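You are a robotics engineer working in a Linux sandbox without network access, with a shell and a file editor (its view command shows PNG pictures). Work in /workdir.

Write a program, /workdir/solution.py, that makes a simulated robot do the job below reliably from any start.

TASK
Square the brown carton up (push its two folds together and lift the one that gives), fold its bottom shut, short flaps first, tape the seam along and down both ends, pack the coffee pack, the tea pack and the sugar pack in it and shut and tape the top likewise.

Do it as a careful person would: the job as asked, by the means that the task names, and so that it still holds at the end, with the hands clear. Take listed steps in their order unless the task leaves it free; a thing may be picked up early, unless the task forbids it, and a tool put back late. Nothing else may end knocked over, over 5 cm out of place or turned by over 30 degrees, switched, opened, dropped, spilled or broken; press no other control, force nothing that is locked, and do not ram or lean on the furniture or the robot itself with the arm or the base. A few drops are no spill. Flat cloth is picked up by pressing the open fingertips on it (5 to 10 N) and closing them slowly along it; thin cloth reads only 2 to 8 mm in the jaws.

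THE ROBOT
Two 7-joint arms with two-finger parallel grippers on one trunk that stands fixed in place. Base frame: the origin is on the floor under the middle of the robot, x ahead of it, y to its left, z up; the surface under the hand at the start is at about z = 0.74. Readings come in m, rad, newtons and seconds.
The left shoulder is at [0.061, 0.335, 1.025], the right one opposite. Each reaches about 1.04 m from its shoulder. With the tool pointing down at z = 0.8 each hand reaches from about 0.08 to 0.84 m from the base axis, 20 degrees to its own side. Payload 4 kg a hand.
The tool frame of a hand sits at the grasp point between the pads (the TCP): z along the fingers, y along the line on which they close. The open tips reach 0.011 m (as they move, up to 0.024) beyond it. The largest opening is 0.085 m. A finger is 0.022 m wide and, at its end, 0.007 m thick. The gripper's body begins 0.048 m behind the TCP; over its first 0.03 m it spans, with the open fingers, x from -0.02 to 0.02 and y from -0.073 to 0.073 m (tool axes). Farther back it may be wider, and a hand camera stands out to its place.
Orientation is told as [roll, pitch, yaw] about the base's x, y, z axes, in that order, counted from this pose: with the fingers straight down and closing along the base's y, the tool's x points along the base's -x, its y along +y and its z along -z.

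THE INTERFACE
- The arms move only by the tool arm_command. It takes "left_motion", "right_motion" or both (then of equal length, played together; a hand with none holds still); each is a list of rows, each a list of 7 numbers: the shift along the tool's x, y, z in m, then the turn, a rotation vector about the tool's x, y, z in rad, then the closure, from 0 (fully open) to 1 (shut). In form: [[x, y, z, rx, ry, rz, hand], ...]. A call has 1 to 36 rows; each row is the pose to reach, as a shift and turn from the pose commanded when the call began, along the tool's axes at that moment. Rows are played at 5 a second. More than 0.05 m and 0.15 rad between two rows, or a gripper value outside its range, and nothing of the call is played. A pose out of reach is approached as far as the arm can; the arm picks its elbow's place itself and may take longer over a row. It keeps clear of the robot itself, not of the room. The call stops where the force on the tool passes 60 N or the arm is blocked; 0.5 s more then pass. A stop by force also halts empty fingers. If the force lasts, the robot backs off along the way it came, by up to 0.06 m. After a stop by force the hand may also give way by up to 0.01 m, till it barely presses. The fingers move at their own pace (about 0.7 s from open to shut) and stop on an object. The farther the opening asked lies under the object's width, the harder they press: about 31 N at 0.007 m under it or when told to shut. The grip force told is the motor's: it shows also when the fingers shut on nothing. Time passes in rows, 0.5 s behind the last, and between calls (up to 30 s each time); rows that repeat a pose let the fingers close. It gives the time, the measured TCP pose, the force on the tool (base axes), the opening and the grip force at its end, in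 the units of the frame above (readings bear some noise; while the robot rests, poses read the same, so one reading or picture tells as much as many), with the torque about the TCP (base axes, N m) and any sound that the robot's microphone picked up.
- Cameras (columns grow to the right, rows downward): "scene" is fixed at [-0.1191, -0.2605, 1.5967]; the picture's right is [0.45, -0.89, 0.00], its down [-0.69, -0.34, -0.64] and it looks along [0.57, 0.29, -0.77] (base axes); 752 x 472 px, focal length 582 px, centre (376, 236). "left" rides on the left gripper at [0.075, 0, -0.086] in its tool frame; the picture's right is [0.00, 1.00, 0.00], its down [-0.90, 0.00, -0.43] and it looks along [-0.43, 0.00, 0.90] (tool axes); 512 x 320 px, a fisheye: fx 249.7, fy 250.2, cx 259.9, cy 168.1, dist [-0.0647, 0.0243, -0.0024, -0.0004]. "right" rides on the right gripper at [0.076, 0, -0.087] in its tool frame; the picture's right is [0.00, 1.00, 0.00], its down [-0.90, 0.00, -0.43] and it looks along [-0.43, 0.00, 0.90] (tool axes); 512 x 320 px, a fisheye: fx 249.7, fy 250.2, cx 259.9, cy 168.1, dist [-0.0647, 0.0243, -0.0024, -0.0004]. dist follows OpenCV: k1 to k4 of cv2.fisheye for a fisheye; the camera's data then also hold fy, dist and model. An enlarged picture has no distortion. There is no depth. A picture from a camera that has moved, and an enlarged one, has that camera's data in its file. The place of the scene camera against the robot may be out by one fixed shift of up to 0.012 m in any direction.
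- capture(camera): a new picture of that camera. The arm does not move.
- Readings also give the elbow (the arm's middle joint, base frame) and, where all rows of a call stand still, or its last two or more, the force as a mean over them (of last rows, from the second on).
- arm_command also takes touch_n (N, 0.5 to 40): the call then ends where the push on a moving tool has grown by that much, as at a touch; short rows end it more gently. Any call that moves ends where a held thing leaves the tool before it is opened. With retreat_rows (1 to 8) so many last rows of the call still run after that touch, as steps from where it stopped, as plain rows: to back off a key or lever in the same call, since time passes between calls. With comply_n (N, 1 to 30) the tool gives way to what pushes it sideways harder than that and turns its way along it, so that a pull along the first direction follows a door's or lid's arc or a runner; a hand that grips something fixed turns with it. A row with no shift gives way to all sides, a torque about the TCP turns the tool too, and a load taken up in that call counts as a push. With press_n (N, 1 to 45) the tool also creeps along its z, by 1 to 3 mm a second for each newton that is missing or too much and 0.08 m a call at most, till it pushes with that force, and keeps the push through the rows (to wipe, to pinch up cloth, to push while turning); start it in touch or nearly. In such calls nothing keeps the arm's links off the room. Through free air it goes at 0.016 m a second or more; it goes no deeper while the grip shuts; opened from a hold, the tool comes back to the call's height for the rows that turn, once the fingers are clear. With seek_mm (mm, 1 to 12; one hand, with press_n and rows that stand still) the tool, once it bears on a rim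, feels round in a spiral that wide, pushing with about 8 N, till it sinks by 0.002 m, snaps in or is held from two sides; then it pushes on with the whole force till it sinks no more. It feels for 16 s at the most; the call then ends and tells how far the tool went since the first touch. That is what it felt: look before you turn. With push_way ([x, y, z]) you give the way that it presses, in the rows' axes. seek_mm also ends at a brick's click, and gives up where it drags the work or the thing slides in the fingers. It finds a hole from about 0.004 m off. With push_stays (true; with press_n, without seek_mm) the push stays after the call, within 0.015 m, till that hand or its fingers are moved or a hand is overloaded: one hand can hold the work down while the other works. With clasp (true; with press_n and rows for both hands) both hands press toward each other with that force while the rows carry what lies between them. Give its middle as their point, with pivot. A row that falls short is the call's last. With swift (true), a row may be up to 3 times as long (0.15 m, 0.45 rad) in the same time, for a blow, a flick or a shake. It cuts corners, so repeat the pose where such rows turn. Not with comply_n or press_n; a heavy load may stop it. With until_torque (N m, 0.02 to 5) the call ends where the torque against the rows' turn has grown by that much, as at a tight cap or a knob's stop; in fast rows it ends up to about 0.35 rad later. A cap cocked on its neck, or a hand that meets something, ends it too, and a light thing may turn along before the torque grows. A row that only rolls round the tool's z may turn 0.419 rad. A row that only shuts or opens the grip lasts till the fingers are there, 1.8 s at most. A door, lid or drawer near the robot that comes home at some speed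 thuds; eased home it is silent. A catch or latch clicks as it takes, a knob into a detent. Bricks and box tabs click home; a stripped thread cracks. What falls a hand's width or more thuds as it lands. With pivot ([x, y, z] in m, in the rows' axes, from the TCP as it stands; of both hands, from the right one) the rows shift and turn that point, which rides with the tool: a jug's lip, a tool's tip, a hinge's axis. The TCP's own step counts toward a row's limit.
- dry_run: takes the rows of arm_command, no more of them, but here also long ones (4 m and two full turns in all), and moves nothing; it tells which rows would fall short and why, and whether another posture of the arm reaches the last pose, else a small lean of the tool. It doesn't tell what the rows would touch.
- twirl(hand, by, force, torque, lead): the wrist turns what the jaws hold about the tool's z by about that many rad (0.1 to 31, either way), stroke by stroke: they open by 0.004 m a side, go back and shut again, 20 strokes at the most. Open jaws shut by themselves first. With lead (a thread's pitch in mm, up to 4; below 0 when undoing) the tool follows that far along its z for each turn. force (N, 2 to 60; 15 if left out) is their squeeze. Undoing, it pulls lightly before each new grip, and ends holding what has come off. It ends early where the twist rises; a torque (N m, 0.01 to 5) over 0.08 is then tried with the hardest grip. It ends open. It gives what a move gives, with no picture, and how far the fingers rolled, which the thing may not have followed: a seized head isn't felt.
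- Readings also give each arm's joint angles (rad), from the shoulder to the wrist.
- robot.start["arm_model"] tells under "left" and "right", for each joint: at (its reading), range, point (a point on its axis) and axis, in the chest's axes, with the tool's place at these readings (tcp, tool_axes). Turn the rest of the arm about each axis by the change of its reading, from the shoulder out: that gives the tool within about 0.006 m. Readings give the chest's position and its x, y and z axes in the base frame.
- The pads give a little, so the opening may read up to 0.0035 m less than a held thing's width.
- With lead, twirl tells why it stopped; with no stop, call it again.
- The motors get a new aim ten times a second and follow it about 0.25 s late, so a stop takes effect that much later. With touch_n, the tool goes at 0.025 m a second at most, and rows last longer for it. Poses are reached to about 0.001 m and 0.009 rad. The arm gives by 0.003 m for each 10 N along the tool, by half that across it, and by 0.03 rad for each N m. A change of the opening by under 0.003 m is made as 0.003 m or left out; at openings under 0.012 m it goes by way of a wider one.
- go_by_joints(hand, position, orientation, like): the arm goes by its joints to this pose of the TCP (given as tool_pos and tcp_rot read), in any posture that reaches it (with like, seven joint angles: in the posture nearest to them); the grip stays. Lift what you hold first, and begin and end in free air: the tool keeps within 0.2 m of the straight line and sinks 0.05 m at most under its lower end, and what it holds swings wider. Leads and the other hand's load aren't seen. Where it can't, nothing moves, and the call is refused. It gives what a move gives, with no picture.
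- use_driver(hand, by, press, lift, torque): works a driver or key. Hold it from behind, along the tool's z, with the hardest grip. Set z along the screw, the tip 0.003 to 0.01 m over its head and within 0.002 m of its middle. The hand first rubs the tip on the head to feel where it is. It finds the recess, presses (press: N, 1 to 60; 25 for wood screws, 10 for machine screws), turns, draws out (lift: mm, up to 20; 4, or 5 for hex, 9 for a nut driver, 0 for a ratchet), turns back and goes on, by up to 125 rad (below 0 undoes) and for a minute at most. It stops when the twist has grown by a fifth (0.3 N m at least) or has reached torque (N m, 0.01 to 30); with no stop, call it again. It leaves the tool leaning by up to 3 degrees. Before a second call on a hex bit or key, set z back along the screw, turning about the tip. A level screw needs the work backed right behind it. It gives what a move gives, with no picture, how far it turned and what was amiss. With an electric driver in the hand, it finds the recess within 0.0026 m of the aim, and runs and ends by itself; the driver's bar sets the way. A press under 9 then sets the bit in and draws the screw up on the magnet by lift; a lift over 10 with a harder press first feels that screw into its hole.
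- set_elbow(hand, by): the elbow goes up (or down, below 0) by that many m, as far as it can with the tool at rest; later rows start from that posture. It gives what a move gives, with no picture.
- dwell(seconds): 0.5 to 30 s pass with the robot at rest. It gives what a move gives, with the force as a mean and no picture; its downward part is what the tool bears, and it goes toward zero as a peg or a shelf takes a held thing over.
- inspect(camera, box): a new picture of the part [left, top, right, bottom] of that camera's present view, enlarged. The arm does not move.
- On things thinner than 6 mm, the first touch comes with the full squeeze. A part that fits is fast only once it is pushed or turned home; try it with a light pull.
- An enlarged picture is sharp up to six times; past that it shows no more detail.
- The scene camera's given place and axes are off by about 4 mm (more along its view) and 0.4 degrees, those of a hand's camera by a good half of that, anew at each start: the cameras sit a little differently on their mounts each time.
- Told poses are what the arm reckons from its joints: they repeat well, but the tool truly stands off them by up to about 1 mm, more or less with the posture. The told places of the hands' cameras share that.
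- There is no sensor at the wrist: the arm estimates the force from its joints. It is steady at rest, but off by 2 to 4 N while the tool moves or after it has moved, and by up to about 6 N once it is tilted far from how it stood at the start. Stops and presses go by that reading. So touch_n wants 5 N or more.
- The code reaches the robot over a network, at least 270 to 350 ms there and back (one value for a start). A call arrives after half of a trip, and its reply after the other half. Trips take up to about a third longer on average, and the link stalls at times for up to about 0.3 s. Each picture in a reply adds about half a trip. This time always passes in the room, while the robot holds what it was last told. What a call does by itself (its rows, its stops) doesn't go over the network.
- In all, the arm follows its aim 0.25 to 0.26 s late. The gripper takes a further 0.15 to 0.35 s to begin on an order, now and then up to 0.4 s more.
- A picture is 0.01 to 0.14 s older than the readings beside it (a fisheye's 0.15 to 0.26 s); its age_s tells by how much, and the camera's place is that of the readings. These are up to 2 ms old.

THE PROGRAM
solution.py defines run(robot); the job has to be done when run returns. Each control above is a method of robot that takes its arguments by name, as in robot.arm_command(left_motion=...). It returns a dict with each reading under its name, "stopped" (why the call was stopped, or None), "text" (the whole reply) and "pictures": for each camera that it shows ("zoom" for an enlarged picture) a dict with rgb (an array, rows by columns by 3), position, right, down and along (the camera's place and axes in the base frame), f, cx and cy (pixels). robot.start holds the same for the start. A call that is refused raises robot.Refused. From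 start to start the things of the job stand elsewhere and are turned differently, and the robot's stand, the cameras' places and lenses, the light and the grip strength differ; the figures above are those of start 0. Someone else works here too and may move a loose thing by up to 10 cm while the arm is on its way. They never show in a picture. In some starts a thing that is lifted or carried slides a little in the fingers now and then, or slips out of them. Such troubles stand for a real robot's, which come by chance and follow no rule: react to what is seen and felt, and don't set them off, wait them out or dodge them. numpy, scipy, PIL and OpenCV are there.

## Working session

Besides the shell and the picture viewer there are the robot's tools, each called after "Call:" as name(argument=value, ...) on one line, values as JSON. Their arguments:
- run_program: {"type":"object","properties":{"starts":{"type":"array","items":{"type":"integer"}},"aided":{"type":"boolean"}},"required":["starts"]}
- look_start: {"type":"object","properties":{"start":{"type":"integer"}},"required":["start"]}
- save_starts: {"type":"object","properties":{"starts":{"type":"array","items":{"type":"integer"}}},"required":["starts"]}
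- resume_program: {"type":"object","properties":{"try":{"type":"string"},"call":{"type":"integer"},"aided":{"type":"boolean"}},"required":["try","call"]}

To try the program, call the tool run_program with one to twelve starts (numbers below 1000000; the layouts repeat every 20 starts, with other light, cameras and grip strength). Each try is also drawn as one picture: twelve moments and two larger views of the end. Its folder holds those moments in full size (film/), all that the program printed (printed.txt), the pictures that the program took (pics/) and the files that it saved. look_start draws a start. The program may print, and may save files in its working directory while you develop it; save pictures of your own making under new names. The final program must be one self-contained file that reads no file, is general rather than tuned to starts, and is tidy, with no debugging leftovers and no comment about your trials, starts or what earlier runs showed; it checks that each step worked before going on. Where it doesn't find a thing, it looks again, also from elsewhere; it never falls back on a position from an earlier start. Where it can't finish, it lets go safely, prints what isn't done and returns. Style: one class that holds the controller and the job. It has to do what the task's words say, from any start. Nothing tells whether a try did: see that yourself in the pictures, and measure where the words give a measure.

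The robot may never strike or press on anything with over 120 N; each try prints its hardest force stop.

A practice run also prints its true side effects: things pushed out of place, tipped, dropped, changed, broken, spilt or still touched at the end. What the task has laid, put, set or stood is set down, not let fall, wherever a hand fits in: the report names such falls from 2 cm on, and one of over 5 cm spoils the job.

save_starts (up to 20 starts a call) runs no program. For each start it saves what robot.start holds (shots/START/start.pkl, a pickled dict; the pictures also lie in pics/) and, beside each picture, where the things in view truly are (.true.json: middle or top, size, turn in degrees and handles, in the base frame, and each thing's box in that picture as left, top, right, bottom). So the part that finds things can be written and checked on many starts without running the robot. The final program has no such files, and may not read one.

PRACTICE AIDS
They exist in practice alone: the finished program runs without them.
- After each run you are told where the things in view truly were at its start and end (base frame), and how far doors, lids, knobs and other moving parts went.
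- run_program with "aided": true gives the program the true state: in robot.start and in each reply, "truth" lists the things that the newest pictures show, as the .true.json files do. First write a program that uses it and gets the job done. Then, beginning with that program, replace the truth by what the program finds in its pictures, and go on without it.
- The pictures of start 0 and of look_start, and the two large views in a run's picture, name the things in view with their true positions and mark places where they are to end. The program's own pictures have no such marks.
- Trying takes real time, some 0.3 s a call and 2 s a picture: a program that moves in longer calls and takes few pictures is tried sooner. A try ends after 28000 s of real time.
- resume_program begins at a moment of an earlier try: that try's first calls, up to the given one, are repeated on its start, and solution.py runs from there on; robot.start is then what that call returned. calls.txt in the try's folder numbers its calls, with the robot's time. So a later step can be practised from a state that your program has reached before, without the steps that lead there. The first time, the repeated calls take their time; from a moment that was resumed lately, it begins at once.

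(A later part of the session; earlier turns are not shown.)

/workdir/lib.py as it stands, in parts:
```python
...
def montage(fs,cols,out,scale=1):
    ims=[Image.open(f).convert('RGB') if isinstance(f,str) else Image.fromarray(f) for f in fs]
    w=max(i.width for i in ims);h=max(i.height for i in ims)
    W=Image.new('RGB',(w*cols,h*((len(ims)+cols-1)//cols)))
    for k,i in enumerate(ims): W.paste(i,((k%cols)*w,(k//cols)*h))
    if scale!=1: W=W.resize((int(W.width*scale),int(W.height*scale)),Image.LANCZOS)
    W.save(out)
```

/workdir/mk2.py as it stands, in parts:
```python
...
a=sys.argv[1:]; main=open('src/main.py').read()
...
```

```bash
cd /workdir; sed -n 1000,1500p src/main.py
```

```text
        opened = 0
        for higher in (0, 0.001, -0.0007, 0.002, 0, 0.001):
            if opened < 15:
                place = self.line_up()
            if opened < 80:
                self.open_out(place, opened, higher)
            views = self.look_at(self.spot)
            images = [tint(view, "brown") for view in views]
            place, score, opened = max(((*fit(views, images, tube_outline(angle), place, 0.07, 0.3), angle)
                                        for angle in (5, 20, 35, 50, 65, 80, 90)), key=lambda f: f[1])
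            opened *= score > 0.5
            if opened >= 80 and self.roll_over(place, 0.0735, 0.1225, 30, 120, 10):
                self.slide_path = []
                return
        raise Failed("the carton's folds did not give")

    def roll_over(self, place, start, end, roll_from, roll_to, last_tilt):
        """Clasp the end walls, turn the carton about the line between the hands and set it on the work spot.

        The hands hold it at the height `start` before the turn and `end` after it. Tell if they got hold of it.
        """
        squeeze, air = -0.0075, 0.17
        here, there = vec(place[0], place[1], wrap(place[2], np.pi / 2)), vec(*self.spot[:2], 0)

        def pose(hand, where, height, roll, tilt, gap):
            out = SIDE[hand] * Y
            level = turn(Y, rad(roll)) @ axes(-out, Z)
            upper = np.sign(level[2, 0])
            edge = on_table(where, (LONG + gap) * out + height * Z + 0.011 * upper * level[:, 0])
            return tip_at(edge, turn(Z, where[2]) @ level @ turn(Y, -upper * rad(tilt)), 0.045, upper)

        def turning(hand):
            return [pose(hand, there, air, roll, 0, squeeze) for roll in np.linspace(roll_from, roll_to, 13)]

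        def turned(hand, up, gap):
            return pose(hand, there, end + up, roll_to, last_tilt, gap)

        self.approach({h: [pose(h, here, start + 0.13, roll_from, 30, 0.06), pose(h, here, start, roll_from, 30, 0),
                           *turning(h), turned(h, 0, 0)] for h in HANDS})
        self.both(lambda h: [pose(h, here, start, roll_from, 30, 0.025)])
        if not self.clasp(lambda h: [pose(h, here, start, roll_from, 30, squeeze)], Y, 8):
            return False
        self.both(lambda h: [pose(h, here, start + 0.04, roll_from, 30, squeeze),
                             pose(h, here, air, roll_from, 15, squeeze),
                             pose(h, there, air, roll_from, 0, squeeze)], speed=0.1, spin=0.4)
        self.both(turning, spin=0.5)
        self.both(lambda h: [pose(h, there, air, roll_to, last_tilt / 2, squeeze), turned(h, 0.02, squeeze)],
                  speed=0.1, spin=0.4)
        self.both(lambda h: [turned(h, 0, squeeze), turned(h, 0, 0.01)], speed=0.04)
        self.clasping = False
        self.both(lambda h: [turned(h, 0, 0.04), turned(h, 0.15, 0.05)])
        return True

    def clasp(self, poses, line, least):
        """Bring the hands together along a line; tell if each of them presses on the carton, else part them again."""
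        self.both(poses, speed=0.04)
        self.clasping = (self.force("left") - self.force("right")) @ line > 2 * least
        if not self.clasping:
            self.spread(0.03, 0, speed=0.04)
        return self.clasping

    def swivel(self, place, rim, yaw):
        """Clasp the standing carton from left and right and slide it to the work spot, turned to this yaw."""
        skew = wrap(place[2], np.pi / 2)
        half = LONG if abs(np.sin(place[2])) > 0.7 else SHORT
        here, there = vec(place[0], place[1], skew), vec(*self.spot[:2], skew + yaw - place[2])

        def pose(hand, share, gap, up=0.0):
            where = here + share * (there - here)
            out = SIDE[hand] * turn(Z, where[2]) @ Y
            return tip_at(on_table(where) + (half + gap) * out + (rim - 0.03 + up) * Z, leaning(out, 4, -out), 0.06, 1)

        def arc(hand):
            return [pose(hand, share, -0.003) for share in np.linspace(0, 1, 10)]

        self.approach({h: [pose(h, 0, 0.025, 0.13), *arc(h)] for h in HANDS})
        self.both(lambda h: [pose(h, 0, 0.025)])
        if not self.clasp(lambda h: arc(h)[:1], turn(Z, skew) @ Y, 3):
            return
        self.both(arc, speed=0.08, spin=0.4)
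        self.both(lambda h: [pose(h, 1, 0.012)], speed=0.04)
        self.clasping = False
        self.both(lambda h: [pose(h, 1, 0.012, 0.05), pose(h, 0.83, 0.04, 0.09), pose(h, 0.55, 0.06, 0.13),
                             pose(h, 0.28, 0.06, 0.13), pose(h, 0, 0.06, 0.13)])

    def settle(self, rim, yaw):
        """The place of the standing carton, once it is at the work spot with its seam at this yaw."""
        for _ in range(4):
            place, self.views = self.find_carton(rim, yaw)
            if (abs(place - vec(*self.spot[:2], yaw)) < (0.015, 0.015, 0.09)).all():
                return place
            self.swivel(place, rim, yaw)
        raise Failed("the carton does not stay at the work spot")

    def quarter_turn(self, place, rim):
        """Turn the standing carton by a right angle; its place after that."""
        yaw = np.pi / 2 * round(place[2] / (np.pi / 2))
        self.swivel(place, rim, yaw + self.sense() * np.pi / 2)
        return self.settle(rim, np.pi / 2 - yaw)

    def sense(self):
        """Which way the carton is turned: the arm on whose side it stands takes the far wall."""
        return 1 if self.spot[1] < 0.01 else -1

    def fold_short(self, place, rim, over):
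        """Fold both short flaps in, past shut, and hold them till their creases have set."""
        def pose(hand, angle):
            out, a = SIDE[hand] * heading(place[2]), rad(angle)
            along, face = Z * np.cos(a) - out * np.sin(a), out * np.cos(a) + Z * np.sin(a)
            point = on_table(place) + 0.1 * out + (rim - BOARD) * Z + np.interp(angle, [68, 88], [0.056, 0.042]) * along
            return tip_at(point + BOARD * face, leaning(out, 15, out), 0.0, np.interp(angle, [68, 88], [-1, 1]))

        self.approach({h: [moved(pose(h, -20), 0.06 * Z), pose(h, 90)] for h in HANDS})
        self.both(lambda h: [pose(h, -20)])
        self.both(lambda h: [pose(h, a) for a in (*range(-10, over, 10), over)], speed=0.05)
        self.call("dwell", seconds=6)
        self.both(lambda h: [pose(h, a) for a in range(over - 10, int(0.6 * over) - 20, -10)], speed=0.05)
        self.spread(0.03, 0.08)

    def short_flaps_down(self, place, rim):
        """Tell by a look straight down whether neither short flap still stands."""
        self.approach({h: [(on_table(place, vec(0.127 * SIDE[h], 0, rim + 0.15)), axes(-Z, -SIDE[h] * Y), 0.085)]
                       for h in HANDS})
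        for hand in HANDS:
            view = self.look(hand)
            flap = [[(SIDE[hand] * LONG, y, rim + z) for y in (-0.03, 0, 0.03)] for z in (0.045, 0.06)]
            if sample(view, tint(view, "brown"), on_table(place, flap)).mean() > 0.7:
                return False
        return True

    def fold_long(self, place, rim, packed):
        """Fold both long flaps shut and hold them till their creases have set."""
        left = heading(place[2] + np.pi / 2)

        def pose(hand, angle, up=0.0):
            out, a = SIDE[hand] * left, rad(angle)
            along, face = Z * np.cos(a) - out * np.sin(a), out * np.cos(a) + Z * np.sin(a)
            point = on_table(place) + 0.07 * out + (rim + up) * Z + np.interp(angle, [58, 72], [0.052, 0.032]) * along
            return tip_at(point + BOARD * face, leaning(out, 25, out), 0.04, np.interp(angle, [58, 72], [-1, 1]))

        def fold(hand):
            return [*(pose(hand, a) for a in range(-10, 91, 10)), pose(hand, 90, -0.008)]

        def pin(up):
            return tip_at(on_table(place) + 0.026 * left + (rim + up) * Z, leaning(left, 5, left), 0.085)

        routes = {h: [pose(h, -20, 0.06), *fold(h)] for h in HANDS}
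        if packed:      # over the packs the short flaps cannot be bent far, so one hand keeps them down at first
            self.approach(dict(routes, left=[pin(0.11), pin(0), *fold("left")]))
            self.move("left", pin(0.05), pin(0), speed=0.06)
            if self.move("left", pin(-0.03), speed=0.02, touch_n=15):
                self.shift("left", -0.003 * Z, speed=0.02)
            self.move("right", pose("right", -20))
            self.move("right", *fold("right"), speed=0.05)
            self.move("left", pin(0.095), pose("left", -20, 0.05), pose("left", -20), speed=0.1)
            self.move("left", *fold("left"), speed=0.05)
        else:
            self.approach(routes)
            self.both(lambda h: [pose(h, -20)])
            self.both(fold, speed=0.05)
        self.call("dwell", seconds=4)
        shut = all(self.force(hand)[2] < 25 for hand in HANDS)
        self.spread(0.02, 0.05, speed=0.05)
        if not shut:
            raise Failed("the long flaps do not lie flat")

    def shut(self, rim, packed):
        """Fold the upper four flaps shut, the short ones first."""
        for _ in range(3):
            place = self.settle(rim, np.pi / 2)
            self.fold_short(place, rim, 108 if packed else 158)
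            if self.short_flaps_down(place, rim):
                return self.fold_long(self.quarter_turn(self.settle(rim, np.pi / 2), rim), rim, packed)
        raise Failed("the short flaps do not stay down")

    def turn_upright(self):
        """Turn the carton over onto its taped bottom."""
        if not any(self.roll_over(self.settle(BOTTOM_RIM, np.pi / 2), 0.10, 0.0755, 205, 25, 30) for _ in range(3)):
            raise Failed("the carton could not be clasped")
        self.settle(TOP_RIM, np.pi / 2)

    # ---- the tape gun

    def hub_in_hand(self):
        """Where the hub of the held gun is, in the axes of the hand."""
        view, (p, R), step = self.look("right"), self.measured("right"), 0.0005
        plane = HUB + step * np.dstack([*np.mgrid[-100:100, -100:100], np.zeros((200, 200))])
        red = sample(view, tint(view, "red"), p + plane @ R.T) > 0.5
        rims = cv2.findContours(morph(red, cv2.MORPH_OPEN, 5), cv2.RETR_EXTERNAL, cv2.CHAIN_APPROX_NONE)[0]
        if not rims:
            return np.full(3, np.inf)
        (column, row), radius = cv2.minEnclosingCircle(max(rims, key=cv2.contourArea))
        camera = (view["position"] - p) @ R
        return camera + (plane[0, 0] + step * vec(row, column, 0) - camera) * HUB_RADIUS / (radius * step)

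    def seated(self, pose):
        """The hand's pose that puts the gun where it would be at this pose had it not slid in the jaws."""
        pitch = 0.9 * self.slid[2] / HUB[0]
        R = pose[1] @ turn(Y, pitch)
        return pose[0] - (self.slid[0] + pitch * HUB[2]) * R[:, 0], R

    def swing(self):
        """Poses that turn the gun from lying at its home to upright beside the carton, its nose just over the table."""
        start = gun_grip(self.gun_home)[0]
        end, poses = self.spot + vec(0.02, -0.33, 0), []
        for share, pitch in ((0, 0), (0.25, 3), (0.5, 10), (0.7, 22), (0.85, 38), (0.95, 55), (1, 72), (1, 90)):
            nose = heading(self.gun_home[2] * (1 - share) - share * np.pi / 2)
            R = axes(-Z, nose) @ turn(Y, -rad(pitch))
            height = TABLE + np.interp(pitch, [55, 72], [0.006, 0.02]) - (GUN_CORNERS @ R[2]).min()
            poses.append((vec(*(start + share * (end - start))[:2], height), R))
        return poses

    def lay_gun_over(self, outline, place, slope):
        """Take a gun that does not lie flat by its handle, draw it off what it leans on and tip it over."""
        p, nose = on_table(place, outline[:, 0].mean(0) - 0.005 * Z), heading(place[2])
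        R = leaning(-nose, 15 - slope / 2, nose)
        low = vec(*(p + 0.08 * (slope > 0) * nose)[:2], TABLE + 0.045)
        tipped = (low, turn(nose, rad(45)) @ R)
        self.approach({"right": [(p - 0.15 * R[:, 2], R, 0.07), (p, R), tipped]})
        self.move("right", (p, R), touch_n=10)
        self.jaws("right", 0.01)
        on_edge = self.opening("right") > HANDLE_WIDTH + 0.005
        self.move("right", (vec(*low[:2], p[2] + 0.01), R), tipped if on_edge else (low, R), spin=0.3, touch_n=20)
        self.jaws("right", 0.05)
        self.shift("right", -0.1 * self.R["right"][:, 2], speed=0.05)

    def search_gun(self):
        """Look for the gun all over the table, until it is found lying on one of its sides."""
        def tried(slope):
            outline = handle_outline(slope)
            place = best_place(views, "red", outline, 0.03, self.bench & ~self.footprint("coffee", 0.03), np.pi)[0]
            return rating(views, [tint(view, "red") for view in views], outline, place), outline, place, slope

        for x, wider in 2 * SWEEPS:
            views = self.sweep(x, wider)
            self.stand_aside("left")
            score, outline, place, slope = max(map(tried, (-14, 0, 15, 25, 35, 45, 55)), key=lambda t: t[0])
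            if slope <= 0 and self.find("gun", views):
                return
            if score > 1.2:
                self.lay_gun_over(outline, place, slope)
        self.search("gun")

    def find_gun(self, then):
        """Bring the right hand over the gun's handle, where a close look shows it."""
        for _ in range(4):
            expected = self.places["gun"]
            over = self.overhead("right", gun_grip(expected), TABLE + 0.2, 0.67)
            self.approach({"right": [(*over, 0.05), gun_grip(expected, self.upturned), *then]})
            if not self.look_closely("right", "gun"):
                self.search_gun()
            elif (abs(wrap(self.places["gun"] - expected, 2 * np.pi)) < (0.012, 0.012, 0.15)).all():
                return
        raise Failed("the tape gun could not be reached")

    def grip_gun(self):
        """Close on the handle, as near to the roll as the fingers get down beside it."""
        p, R = gun_grip(self.places["gun"], self.upturned)
        self.move("right", (p + 0.1 * Z, R))
        for back in (0, 0.003, 0.006):
            grip = (p - back * R[:, 0], R)
            self.move("right", moved(grip, 0.055 * Z))
            if not self.move("right", grip, touch_n=12):
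                break
        if self.p["right"][2] > p[2] + 0.004 or not self.grip("right", HANDLE_WIDTH):
            raise Slipped("the tape gun is not in the jaws")
        self.seat, self.slid = self.hub_in_hand() - back * X, np.zeros(3)

    def turn_gun_over(self):
        """Lift the upturned gun by its tail, so that it swings down in the jaws, and lay it on its other side."""
        length, over = 0.275, vec(self.spot[0], self.spot[1] - 0.26, TABLE)

        def pose(back, height, lean):
            return over - back * Y + height * Z, leaning(-Y, lean, -Y)

        p, R = gun_grip(self.places["gun"], True)
        height = 0.33 if p[1] < self.spot[1] - 0.1 else 0.5
        ways = [[(over - 0.07 * Y + height * Z, axes(-Z, heading(yaw))) for yaw in yaws]
                for yaws in np.linspace(self.places["gun"][2], (-np.pi / 2, 3 * np.pi / 2), 5).T]
        turning = min(ways, key=lambda poses: self.posture("right", [(p, R), *poses])[1])
        self.find_gun([*turning, pose(0, 0.3, 50)])
        self.grip_gun()
        self.jaws("right", HANDLE_WIDTH - 0.003)
        self.move("right", (p + 0.25 * Z, R), self.overhead("right", (p, R), TABLE + height), *turning, speed=0.12)
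        self.jaws("right", 0.01)
        self.move("right", pose(0.07, 0.33, 0), pose(0, 0.3, 50), speed=0.1, spin=0.5)
        self.move("right", pose(0, 0.17, 50), touch_n=7)
        height = self.p["right"][2] - TABLE
        steep = np.arcsin(min(height / length, 0.99))
        arc = [pose(length * (np.cos(a) - np.cos(steep)), 0.027 + (height - 0.027) * np.sin(a) / np.sin(steep),
                    np.interp(a, [0.2, 0.8], [0, 50])) for a in np.linspace(steep, 0, 9)]
        self.move("right", *arc[:-1], speed=0.06, spin=0.4)
        self.move("right", arc[-1], touch_n=10)
        self.release("right", 0.05)
        self.shift("right", 0.1 * Z)
        self.search_gun()

    def gun_slid(self):
        """Note how the gun has moved in the jaws, and tell how far."""
        self.slid = np.clip(self.hub_in_hand() - self.seat, -0.02, 0.02)
        return abs(self.slid).max()

    def lay_gun_down(self):
        """Set the held gun down at its home, from just above."""
        self.gun_slid()
        grip = self.seated(gun_grip(self.gun_home))
        self.move("right", moved(grip, -0.012 * Z), touch_n=10)
        self.release("right", 0.05)
        self.move("right", moved(grip, 0.17 * Z))
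        self.places["gun"] = self.gun_home

    def gun_at_home(self):
        off = abs(wrap(self.places["gun"] - self.gun_home, 2 * np.pi))
        return not self.upturned and (off < (0.02, 0.02, 0.15)).all()

    def bring_gun_home(self):
        """Find a gun that got away and lay it back where it was."""
        home = gun_grip(self.gun_home)
        self.search_gun()
        for _ in range(5):
            if self.upturned:
                self.turn_gun_over()
                continue
            self.find_gun([home])
            if self.gun_at_home():
                return
            up = Z * (0.02 if abs(wrap(self.places["gun"][2] - self.gun_home[2], 2 * np.pi)) < 0.6 else 0.2)
            self.grip_gun()
            lifted = self.p["right"] + up, self.R["right"]
            self.move("right", lifted, moved(home, up), moved(home, 0.02 * Z), speed=0.15)
            self.lay_gun_down()
        raise Failed("the tape gun could not be put back")

    def tape(self, rim, end, misses):
        """Lay one strip up the far end wall and along the seam, and note whether it ran unbroken.

        With each miss so far, the roller is pressed harder and the gun may have slid more in the jaws.
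        """
        def hold(up):
            """The left fingertips on both long flaps, at the near end of the seam."""
            return tip_at(on_table(place, vec(-0.06, 0, rim + up)), leaning(-X, 25, X), 0.06, -1)

        def gun(x, up, y=0.0):
            """The gun upright, its roller at a point measured from the middle of the seam."""
            R = turn(Z, place[2]) @ axes(Y, -Z)
            return self.seated((on_table(place, vec(x, y, rim + up)) - R @ ROLLER, R))

        def roll_to(x):
            """Roll along the seam under a steady press; tell if the tape held and the roller ran freely."""
            p, R, along = self.p["right"], self.R["right"], heading(place[2])
            ahead = (x - (p + R @ ROLLER - on_table(place)) @ along) * along
            self.move("right", *[(p, R)] * 5, (p + ahead, R), speed=0.03, press_n=press, push_way=(-Z @ R).tolist())
            return "snap" not in self.heard and self.opening("right") < HANDLE_WIDTH + 0.002

        def begin_strip():
            """Roll up the far wall and over its edge, deeper if the jaws are weak; tell if the tape is being drawn."""
            wall = np.interp(self.now["right_grip_force"], [20, 28], [0.097, 0.102]) - 0.001 * misses
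            self.move("left", hold(-0.0055), speed=0.05)
            self.move("right", gun(0.119, -0.062), gun(wall, -0.052), gun(wall, -0.042), speed=0.02)
            self.heard = []
            self.move("right", gun(wall, 0.005), gun(wall, 0.016 + 0.8 * (0.102 - wall)), gun(0.092, 0.012), speed=0.02)
            return "rip" in self.heard and roll_to(0.03)

        def finish_strip():
            """Roll on to the near end as the left hand makes way, then draw the gun off and tip it to cut the tape."""
            self.move("left", hold(0.03), moved(hold(0.12), 0.22 * Y))
            self.strips[end] = roll_to(-0.088) and self.heard.count("rip") >= 6
            p, R = gun(-0.075, 0.09)
            self.move("right", gun(-0.088, 0.03), (p, turn(Y, rad(20)) @ R), speed=0.1)
            self.move("right", gun(-0.05, 0.035, -0.08), gun(-0.03, 0.0, -0.15), swing[-1], speed=0.2)

        def back_out():
            """Take the gun away by the far end, the left hand still on the flaps."""
            self.shift("right", 0.025 * Z, speed=0.05)
            behind = gun(0.13, self.p["right"][2] - gun(0, 0)[0][2])
            self.move("right", behind, gun(0.13, low + 0.01), gun(0.13, low + 0.01, -0.13), swing[-1], speed=0.1)

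        place, swing, self.slid = self.settle(rim, 0), self.swing(), np.zeros(3)
        low, leeway = 0.035 - rim, 0.007 + 0.002 * misses
        self.find_gun([*swing, gun(0.13, low), gun(-0.09, 0.01)])
        if not self.gun_at_home():
            raise Slipped("the tape gun is not at its place")
        self.approach({"left": [hold(0.1), hold(0)]})
        self.grip_gun()
        self.move("left", hold(0.06), hold(-0.0055), speed=0.05)
        if not 3 < self.force("left")[2] < 25:
            raise Failed("the flaps do not lie flat under the hand")
        self.move("right", *swing, speed=0.12, spin=0.5)
        if self.gun_slid() < leeway:
            self.move("right", gun(0.13, low, -0.13), gun(0.13, low), gun(0.13, -0.062), speed=0.12)
            self.call("dwell", seconds=0.5)
            press = float(np.clip(14 + misses / 2 + self.force("right")[2], 8, 22))     # about 10 N on the seam
            if self.gun_slid() < leeway and begin_strip():
                finish_strip()
            else:
                back_out()
        self.move("right", *swing[::-1], speed=0.12, spin=0.5)
        self.lay_gun_down()
        if not (self.look_closely("right", "gun") and self.gun_at_home()):
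            raise Slipped("the tape gun is not at its place")

    def taped(self, place, rim):
        """Whether tape shows all along the seam, and for each hand whether it does on the end wall that it faces."""
        def redder(view, points):
            across = np.array([0, 0.008, -0.008, 0.045, -0.045, 0.052, -0.052])[:, None] * Y
            colour = sample(view, view["colour"], on_table(place, np.array(points)[:, None] + across))
            redness = colour[..., 0] / (colour[..., 1] + 1e-6)
            return redness[:, :3].mean(1) > 1.07 * redness[:, 3:].mean(1)

        seam = np.any([redder(view, [vec(x, 0, rim) for x in np.linspace(-0.08, 0.08, 11)]) for view in self.views], 0)
        ends = {hand: redder(view, [vec(SIDE[hand] * LONG, 0, rim - down) for down in (0.012, 0.022, 0.032)])
                for hand, view in zip(HANDS, self.views)}
        return seam.all(), {hand: end.sum() >= 2 for hand, end in ends.items()}

    def lay_strip(self, rim, end):
        """Get one whole strip laid from the far end, and the gun back to its home."""
        for misses in range(7):
            try:
                if self.places["gun"] is None:
                    self.bring_gun_home()
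                if not self.strips[end]:
                    self.tape(rim, end, misses)
                if self.strips[end]:
                    return
            except Slipped as reason:
                print(f"The hands look for the tape gun, because {reason}.")
                self.release("right", 0.06)
                self.places["gun"] = None
        raise Failed("no unbroken strip of tape could be laid")

    def seal(self, rim):
        """Tape the seam from each end wall in turn, until it is covered and taped down both."""
        self.strips = [False, False]
        leaving = "left" if self.sense() > 0 else "right"
        for attempt in range(6):
            end = attempt % 2
            if not self.strips[end]:
                self.lay_strip(rim, end)
            place = self.quarter_turn(self.settle(rim, 0), rim)
            seam, ends = self.taped(place, rim)
            self.strips[end] = ends[leaving] and seam
            if all(self.strips) and all(ends.values()):
                return
            self.swivel(place, rim, (1 + self.sense()) * np.pi / 2)
        raise Failed("the tape does not cover the seam and both ends")

    # ---- the job

    def steps(self):
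        return [("find the things", self.survey),
                ("make room for the carton", self.make_room),
                ("square the carton up", self.square_up),
                ("fold the bottom shut", lambda: self.shut(BOTTOM_RIM, False)),
                ("tape the bottom", lambda: self.seal(BOTTOM_RIM)),
                ("turn the carton upright", self.turn_upright),
                ("pack the coffee, the tea and the sugar", self.fill),
                ("fold the top shut", lambda: self.shut(TOP_RIM, True)),
                ("tape the top", lambda: self.seal(TOP_RIM))]

    def let_go(self):
        """Set down whatever the hands hold and take them out of the way."""
        if self.clasping:
            self.spread(0, -0.12, touch_n=8)
            apart = 0.03 * unit(self.p["left"] - self.p["right"])
            self.both(lambda h: [(self.p[h] + SIDE[h] * apart, self.R[h])], speed=0.04)
        for hand in HANDS:
            if self.held[hand]:
                upright = axes(-Z, np.cross(Z, self.R[hand][:, 1]))
                self.move(hand, (vec(*self.p[hand][:2], TABLE + 0.02), upright), touch_n=8)
                self.release(hand, self.opening(hand) + 0.012)
        self.rise(*HANDS)

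    def run(self):
        """Go through the steps; whatever goes wrong, say what is left and let go."""
        steps = self.steps()
        try:
            while steps:
                steps[0][1]()
                print("Done:", steps.pop(0)[0])
        except Exception as reason:
            print(f"Stopped, because {reason}. Not done:", "; ".join(name for name, _ in steps))
        try:
            self.let_go()
        except Exception as reason:
            print(f"The hands could not be taken clear, because {reason}.")


def run(robot):
    CartonPacker(robot).run()
```

```bash
cd /workdir; cat src/dev.py; cat mk2.py; cat tmp/ed.py; cat lg.py; cat v.py
```

```text
# ======== development only ========
import pickle, base64, zlib, sys, time as _time
_fit = fit
FITS = []
def fit(*a):
    r = _fit(*a); FITS.append(round(float(r[1]), 2)); return r

class Dev(CartonPacker):
    def __init__(self, robot):
        if STATE:
            S = pickle.loads(zlib.decompress(base64.b64decode(STATE)))
            robot.start = dict(robot.start, arm_model=S["model"]); robot.start.setdefault("chest position", S["chest"])
        super().__init__(robot)
        self.T, self.shots, self.depth = {}, [], 0
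        if STATE:
            self.__dict__.update(S); self.g = {h: self.opening(h) for h in HANDS}
        for n in PACKS: self.stances.setdefault(n, (*PACKS[n][1], 0))
        if STATE and self.gun_home is None and "gun" in self.places: self.gun_home = self.places["gun"]
    def note(self, *a):
        print(f"{self.now['time']:.0f}", *a)
    def st(self, hand):
        L = self.now
        return f"{hand[0]}{np.round(L[hand+'_tool_pos'],4).tolist()} F{L[hand+'_force']} w{L[hand+'_gripper_width']}"
    def call(self, control, **args):
        who = [f.f_code.co_name for f in self.frames() if f.f_code.co_name not in ("call", "play", "follow", "move", "both", "shift", "<lambda>", "wrapper", "<listcomp>", "<genexpr>")][0]
        try:
            r = super().call(control, **args)
        except self.robot.Refused as e:
            self.note("REFUSED", who, control, args.get("hand"), str(e)[:200]); raise
        if control == "capture":
            self.T.update({t["name"].replace("brown carton ", ""): t for t in r.get("truth", [])}); self.lastT = r.get("truth", [])
        else:
            hands = [h for h in HANDS if h + "_motion" in args or args.get("hand") == h] or HANDS
            extra = [l[:150] for l in r["text"].split("\n") if any(k in l for k in ("reach", "heard", "slid", "short"))]
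            if r["stopped"]: extra.append("touch" if "as much as was asked" in r["stopped"] else "STOP " + r["stopped"][:110])
            if extra or who not in ("approach", "rise", "jaws", "spread"):
                self.note("  .", who, *[self.st(h) for h in hands], *(["! " + " | ".join(extra)] if extra else []))
        return r
    def frames(self):
        f = sys._getframe(1)
        while f: yield f; f = f.f_back
    def posture(self, hand, poses):
        q, cost = super().posture(hand, poses)
        if cost > 0.9 and sys._getframe(1).f_code.co_name == "approach": self.note("cost", hand, sys._getframe(2).f_code.co_name, np.round(q, 1), round(cost, 2))
        return q, cost
    def look(self, hand):
        v = super().look(hand)
        self.shots.append(dict(time=self.now["time"], view={k: x for k, x in v.items() if k != "colour"}, truth=getattr(self, "lastT", []), cast=self.cast[hand],
                               who=[f.f_code.co_name for f in self.frames()][1:5]))
        return v
    def carton_truth(self):
        T = self.T; c = T.get("brown carton")
        if not c: return ""
        return f"true {c['centre']} {c['yaw']:.0f} " + " ".join(f"{''.join(w[0] for w in k.split())}={v['now']:.0f}" for k, v in sorted(T.items()) if abs(v.get("now", 0)) > 1.5)
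    def find(self, name, views, *a):
        FITS.clear(); ok = super().find(name, views, *a); p = self.places.get(name); p = np.zeros(3) if p is None else p
        t = self.T.get({"gun": "red tape gun", "flat carton": "brown carton"}.get(name, name + " pack")); e = ""
        if t and ok:
            c, yaw = vec(*t["centre"]), rad(t["yaw"])
            if name == "gun": c = vec(*t["handles"][0]) + turn(Z, yaw) @ vec(0.131, 0.0265, 0)
            if name == "flat carton": c = c + 0.07 * heading(yaw); yaw += np.pi / 2
            e = f"err {np.round((p[:2]-c[:2])*1e3,1).tolist()} {np.degrees(wrap(p[2]-yaw)):.1f}"
        self.note("find", name + "(up)" * (name == "gun" and self.upturned), ok, np.round(p, 3).tolist(), sorted(FITS)[::-1][:4], e, *([self.stances[name], t and t["centre"][2]] if name in self.fallen else [])); return ok
    def find_carton(self, rim, yaw):
        FITS.clear()
        try: p, v = super().find_carton(rim, yaw)
        except Failed: self.note("carton?", FITS, self.carton_truth()); raise
        self.note("carton", np.round(p, 4).tolist(), FITS, self.carton_truth()); return p, v
    def look_at(self, place):
        self.T = {}; return super().look_at(place)
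    def roll_over(self, place, *a):
        self.note("roll", np.round(place, 4).tolist(), FITS[-7:], self.carton_truth()); return super().roll_over(place, *a)
    def open_out(self, place, *a):
        self.note("open", np.round(place, 4).tolist(), a, FITS[-7:], self.carton_truth()); super().open_out(place, *a)
    def choose_spot(self):
        super().choose_spot(); self.note("spot", np.round(self.spot, 3), "edge", GRID[self.bench][:, 0].min().round(3), "left", GRID[self.bench][:, 1].max().round(3))
    def hub_in_hand(self):
        h = super().hub_in_hand(); self.note("hub", np.round(h * 1e3, 1), "T", np.round(vec(*self.now["right_ft_torque"]) @ self.R["right"], 2), "grip", self.now["right_grip_force"]); return h
    def taped(self, *a):
        r = super().taped(*a); self.note("taped", bool(r[0]), {h: bool(e) for h, e in r[1].items()}); return r
    def stow(self, name):
        r = super().stow(name); self.note("stowed", name, r, FITS[-1:], self.T.get(name + " pack", {}).get("centre")); return r
    def grip(self, hand, width):
        r = super().grip(hand, width); self.note('grip', r, self.opening(hand), round(self.R[hand][2, 1], 2)); return r
    def nudge(self, name):
        self.note("NUDGE", name); super().nudge(name)
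    def steps(self):
        def wrap_step(k, step):
            def wrapper():
                S = {n: v for n, v in self.__dict__.items() if n not in ("robot", "now", "shots", "views", "T", "lastT")}
                pickle.dump((self.now["time"], S), open(f"state{k}.pkl", "wb")); self.note("== step", k, f"cpu {_time.process_time():.0f}")
                step()
            return wrapper
        return [(n, wrap_step(k, s)) for k, (n, s) in enumerate(super().steps())][FIRST:LAST] + [("extra", lambda: extra(self))]

def run(robot):
    import io, contextlib
    job, out = Dev(robot), io.StringIO()
    try:
        with contextlib.redirect_stdout(out):
            job.run()
    finally:
        open("log.txt", "w").write(out.getvalue())
        pickle.dump(job.shots, open("shots.pkl", "wb"))
        print("\n".join(l[:200] for l in out.getvalue().split("\n") if l.startswith(("Stopped", "The "))) or "all done")
"""mk2.py [run first [last]] | final"""
import os,sys,glob,pickle,base64,zlib,re
a=sys.argv[1:]; main=open('src/main.py').read()
if a[:1]==['final']:
    open('solution.py','w').write(main); sys.exit()
state=None; first=0; last=None
if a and a[0]!='-':
    d=sorted(glob.glob('runs/'+a[0]+'*'))[0]; first=int(a[1]); t,S=pickle.load(open(f'{d}/state{first}.pkl','rb'))
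    state=base64.b64encode(zlib.compress(pickle.dumps(S))).decode()
    L=[l.split() for l in open(d+'/calls.txt') if l[0].isdigit()]
    print('resume',d,min(L,key=lambda l:abs(float(l[1])-t)),t)
if len(a)>2: last=int(a[2])
open('solution.py','w').write(main[:main.index('def run(robot):')]+open('src/dev.py').read()+(open(os.environ['X']).read() if 'X' in os.environ else '\ndef extra(self): pass\n')+f'\nSTATE={state!r}\nFIRST,LAST={first},{last}\n')
s=open('src/main.py').read()
def rep(a,b,n=1):
    global s
    assert s.count(a)==n,(s.count(a),a); s=s.replace(a,b)
def between(a,b,new):
    global s
    i=s.index(a); j=s.index(b,i); s=s[:i]+new+s[j:]
def save(): open('src/main.py','w').write(s)
"""lg.py run [start [from to] [grep]] : compact view of dev logs"""
import sys,glob,re
a=sys.argv[1:]
ds=sorted(glob.glob(f'runs/{a[0]}*'+(f'_start{a[1]}' if len(a)>1 and a[1]!='-' else '')))
for d in ds:
    L=open(d+'/log.txt').read().split('\n')
    L=[re.sub(r'STOP stopped in row \d+ \((\w)\w+ hand\): the held thing left the tool.*',r'left-tool(\1)',l).replace(', ',',').replace('  . ','') for l in L if l and not l.startswith('Done')]
    if len(a)>=4 and a[2][0].isdigit():
        t=0
        for l in L:
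            if l[0].isdigit(): t=float(l.split()[0])
            if float(a[2])<=t<=float(a[3]) and (len(a)<5 or re.search(a[4],l)): print(l[:190])
    else:
        print('##',d[5:],L[-1].split()[0])
        pat=a[2] if len(a)>2 else r'^The|^Stopped|REFUSED|reach|STOP|thud|False|carton\?|cost .* ([2-9]\.|\d\d+\.)\d+$'
        for l in L:
            if re.search(pat,l): print('  ',l[:190])
import sys,glob
from lib import *
d=sorted(glob.glob('runs/*'))[-1] if sys.argv[1]=='.' else glob.glob('runs/'+sys.argv[1]+'*')[0]
f=[x for x in sorted(glob.glob(d+'/pics/*.png')) if not x.split('/')[-1].startswith('000')]
a=sys.argv[2:]+[None]*4
if a[0] and a[0]!='all': f=[x for x in f if any(k in x.split('/')[-1] for k in a[0].split(','))]
if a[3]: f=eval('f['+a[3]+']') if ':' in a[3] else [f[int(i)] for i in a[3].split(',')]
print([x.split('/')[-1] for x in f])
montage(f,int(a[1] or 3),'tmp/a.png',float(a[2] or 1))
```

```bash
cd /workdir; python3 -c "
from lib import *
d='runs/063_start210/'
montage([d+'film/06_170s.png',d+'film/07_206s.png',d+'film/08_263s.png',d+'pics/085_left.png',d+'pics/086_right.png',d+'pics/108_left.png',d+'pics/109_right.png'],3,'tmp/a.png',1.0)"; python3 mk2.py - 0 3
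```

```text
(no output)
```

View /workdir/tmp/a.png

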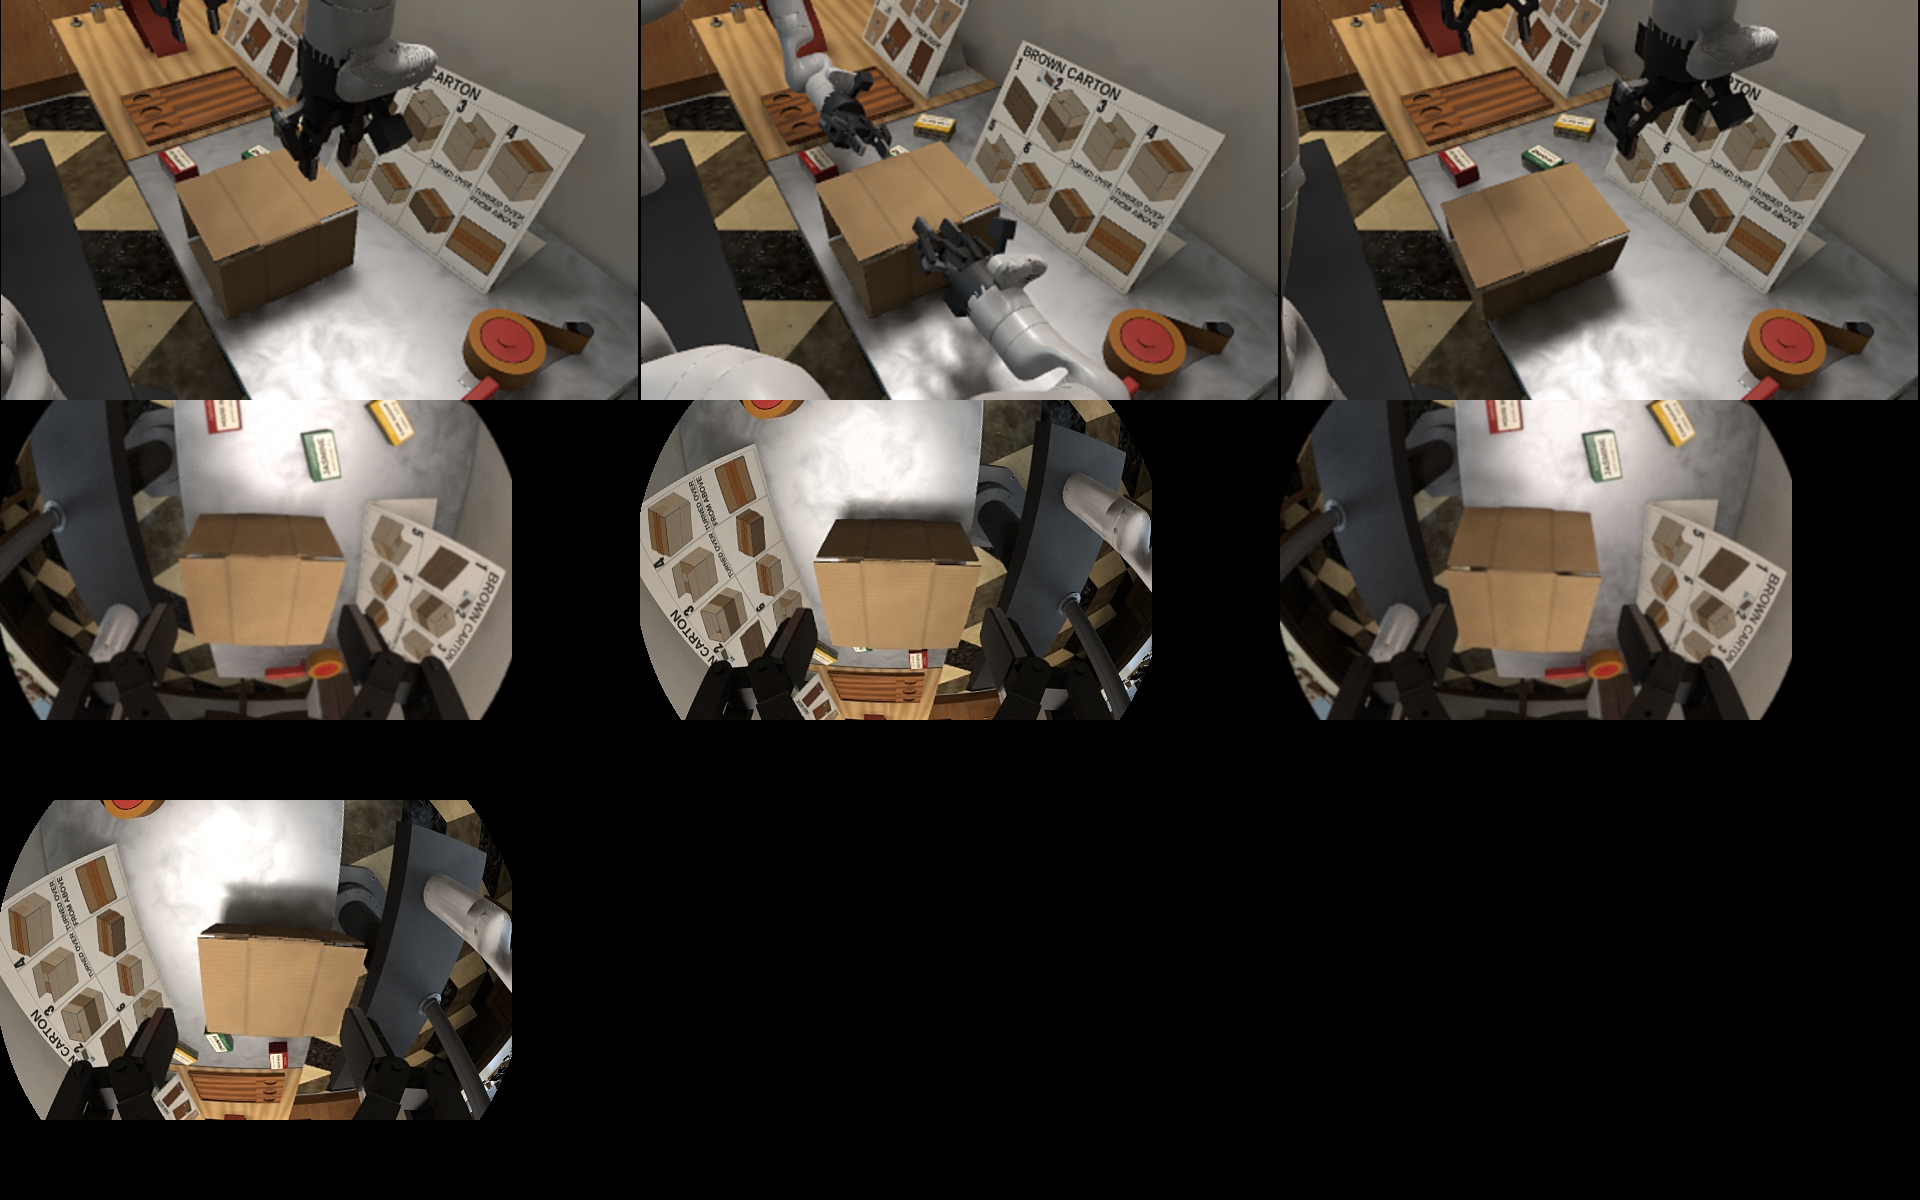

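Call:
run_program(starts=[210], aided=true)

```text
start 210: the program ran to its end; ended at 214 s after 76 calls; force stops 0; side effects: none; picture: runs/064_start210/film.png
truly, at the start (base frame, m): brown carton middle [0.411, -0.113, 0.742], turned -87.0 degrees; coffee pack middle [0.395, 0.167, 0.76], turned 95.0 degrees; brown carton inside top [0.366, -0.115, 0.813], turned -87.0 degrees; tea pack middle [0.556, 0.083, 0.759], turned 105.0 degrees; sugar pack middle [0.683, 0.17, 0.756], turned 131.0 degrees; brown carton back top flap middle [0.504, -0.248, 0.751], turned to 0.0 degrees (shut 90.0, open 0.0); brown carton right top flap middle [0.502, -0.278, 0.744], turned to -0.0 degrees (shut 90.0, open 0.0); brown carton back wall middle [0.418, -0.253, 0.751], turned to 178.0 degrees (shut 90.0, open 0.0); brown carton front top flap middle [0.497, -0.108, 0.742], turned to 0.0 degrees (shut 90.0, open 0.0); brown carton right wall middle [0.419, -0.283, 0.744], turned to 2.0 degrees (shut 90.0, open 0.0); brown carton left top flap middle [0.491, -0.078, 0.748], turned to 0.0 degrees (shut 90.0, open 0.0); brown carton left wall middle [0.409, -0.083, 0.748], turned to 2.0 degrees (shut 90.0, open 0.0); brown carton back bottom flap middle [0.332, -0.257, 0.751], turned to 0.0 degrees (shut 90.0, open 0.0); carton leaflet middle [0.783, -0.196, 0.873], turned -81.0 degrees; brown carton right bottom flap middle [0.337, -0.287, 0.744], turned to -0.0 degrees (shut 90.0, open 0.0); brown carton front bottom flap middle [0.324, -0.117, 0.742], turned to 0.0 degrees (shut 90.0, open 0.0)
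truly, at the end (base frame, m): brown carton middle [0.38, -0.144, 0.861], turned -91.0 degrees; coffee pack middle [0.395, 0.167, 0.76], turned 95.0 degrees; brown carton inside top [0.451, -0.145, 0.906], turned -91.0 degrees; tea pack middle [0.556, 0.083, 0.759], turned 105.0 degrees; sugar pack middle [0.683, 0.17, 0.756], turned 131.0 degrees; brown carton right bottom flap middle [0.451, -0.245, 0.944], turned to -0.0 degrees (shut 90.0, open 0.0); brown carton left bottom flap middle [0.453, -0.042, 0.944], turned to 0.0 degrees (shut 90.0, open 0.0); brown carton front bottom flap middle [0.38, -0.144, 0.948], turned to 0.1 degrees (shut 90.0, open 0.0); brown carton back bottom flap middle [0.523, -0.143, 0.948], turned to 0.0 degrees (shut 90.0, open 0.0); brown carton right wall middle [0.451, -0.245, 0.861], turned to 90.7 degrees (shut 90.0, open 0.0); brown carton left wall middle [0.453, -0.042, 0.861], turned to 90.7 degrees (shut 90.0, open 0.0); brown carton back wall middle [0.523, -0.143, 0.861], turned to 89.3 degrees (shut 90.0, open 0.0); brown carton right top flap middle [0.45, -0.245, 0.779], turned to -0.0 degrees (shut 90.0, open 0.0); brown carton left top flap middle [0.453, -0.042, 0.779], turned to 0.0 degrees (shut 90.0, open 0.0); brown carton front top flap middle [0.38, -0.144, 0.775], turned to 0.8 degrees (shut 90.0, open 0.0); brown carton back top flap middle [0.524, -0.143, 0.775], turned to -0.2 degrees (shut 90.0, open 0.0)
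truly, parts that move: brown carton back top flap turns from 90 (shut) to 0 (open) degrees: 0 at the start, -0.2 to 0 on the way, -0.2 at the end; brown carton right top flap turns from 90 (shut) to 0 (open) degrees: -0 at the start, -0 to -0 on the way, -0 at the end; brown carton back wall turns from 90 (shut) to 0 (open) degrees: 178 at the start, 45 to 178 on the way, 89.3 at the end; brown carton front top flap turns from 90 (shut) to 0 (open) degrees: 0 at the start, 0 to 0.8 on the way, 0.8 at the end; brown carton right wall turns from 90 (shut) to 0 (open) degrees: 2 at the start, 2 to 135 on the way, 90.7 at the end; brown carton left top flap turns from 90 (shut) to 0 (open) degrees: 0 at the start, 0 to 0 on the way, 0 at the end; brown carton left wall turns from 90 (shut) to 0 (open) degrees: 2 at the start, 2 to 135 on the way, 90.7 at the end; brown carton back bottom flap turns from 90 (shut) to 0 (open) degrees: 0 at the start, 0 to 0 on the way, 0 at the end
all done
```

```bash
cd /workdir; python3 lg.py 064 210 150 220
```

```text
154 open_out r[0.452,-0.2756,0.9166] F[2.8,-0.7,-1.6] w0.04
168 roll [0.4504,-0.1465,-0.0213] [0.16,0.31,0.16,0.34,0.24,0.38,0.71] 
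194 roll_over l[0.4599,0.0041,0.8234] F[-0.9,-1.5,-1.4] w0.0452 r[0.4528,-0.2968,0.8234] F[4.7,-1.4,0.0] w0.0452
197 clasp l[0.4622,-0.0189,0.8246] F[-1.0,15.2,1.3] w0.038 r[0.4547,-0.2736,0.8244] F[3.0,-19.5,0.9] w0.046
200 roll_over l[0.4536,-0.0193,0.9082] F[-3.0,13.6,-4.5] w0.0464 r[0.452,-0.2677,0.9087] F[4.1,-18.8,-0.8] w0.046
206 roll_over l[0.4531,-0.0192,0.9086] F[-1.5,14.1,-3.1] w0.0468 r[0.4504,-0.2677,0.9082] F[4.6,-17.7,-0.3] w0.0456
207 roll_over l[0.4499,-0.018,0.8823] F[-2.5,14.5,-3.2] w0.0468 r[0.4474,-0.2695,0.8832] F[4.2,-17.3,0.6] w0.0456
209 roll_over l[0.4466,-0.0099,0.8644] F[-2.0,-2.3,-3.4] w0.044 r[0.4463,-0.2765,0.865] F[3.8,-1.9,-1.0] w0.0476 ! left-tool(l)
210 roll_over l[0.4465,-0.0082,0.8645] F[-1.9,-2.3,-3.3] w0.044 r[0.4468,-0.2781,0.8639] F[3.4,-1.4,-0.7] w0.0452
212 roll_over l[0.4468,0.0314,1.0148] F[-1.1,-2.5,-4.4] w0.044 r[0.4464,-0.3174,1.0148] F[4.3,-3.0,-0.5] w0.0452
```

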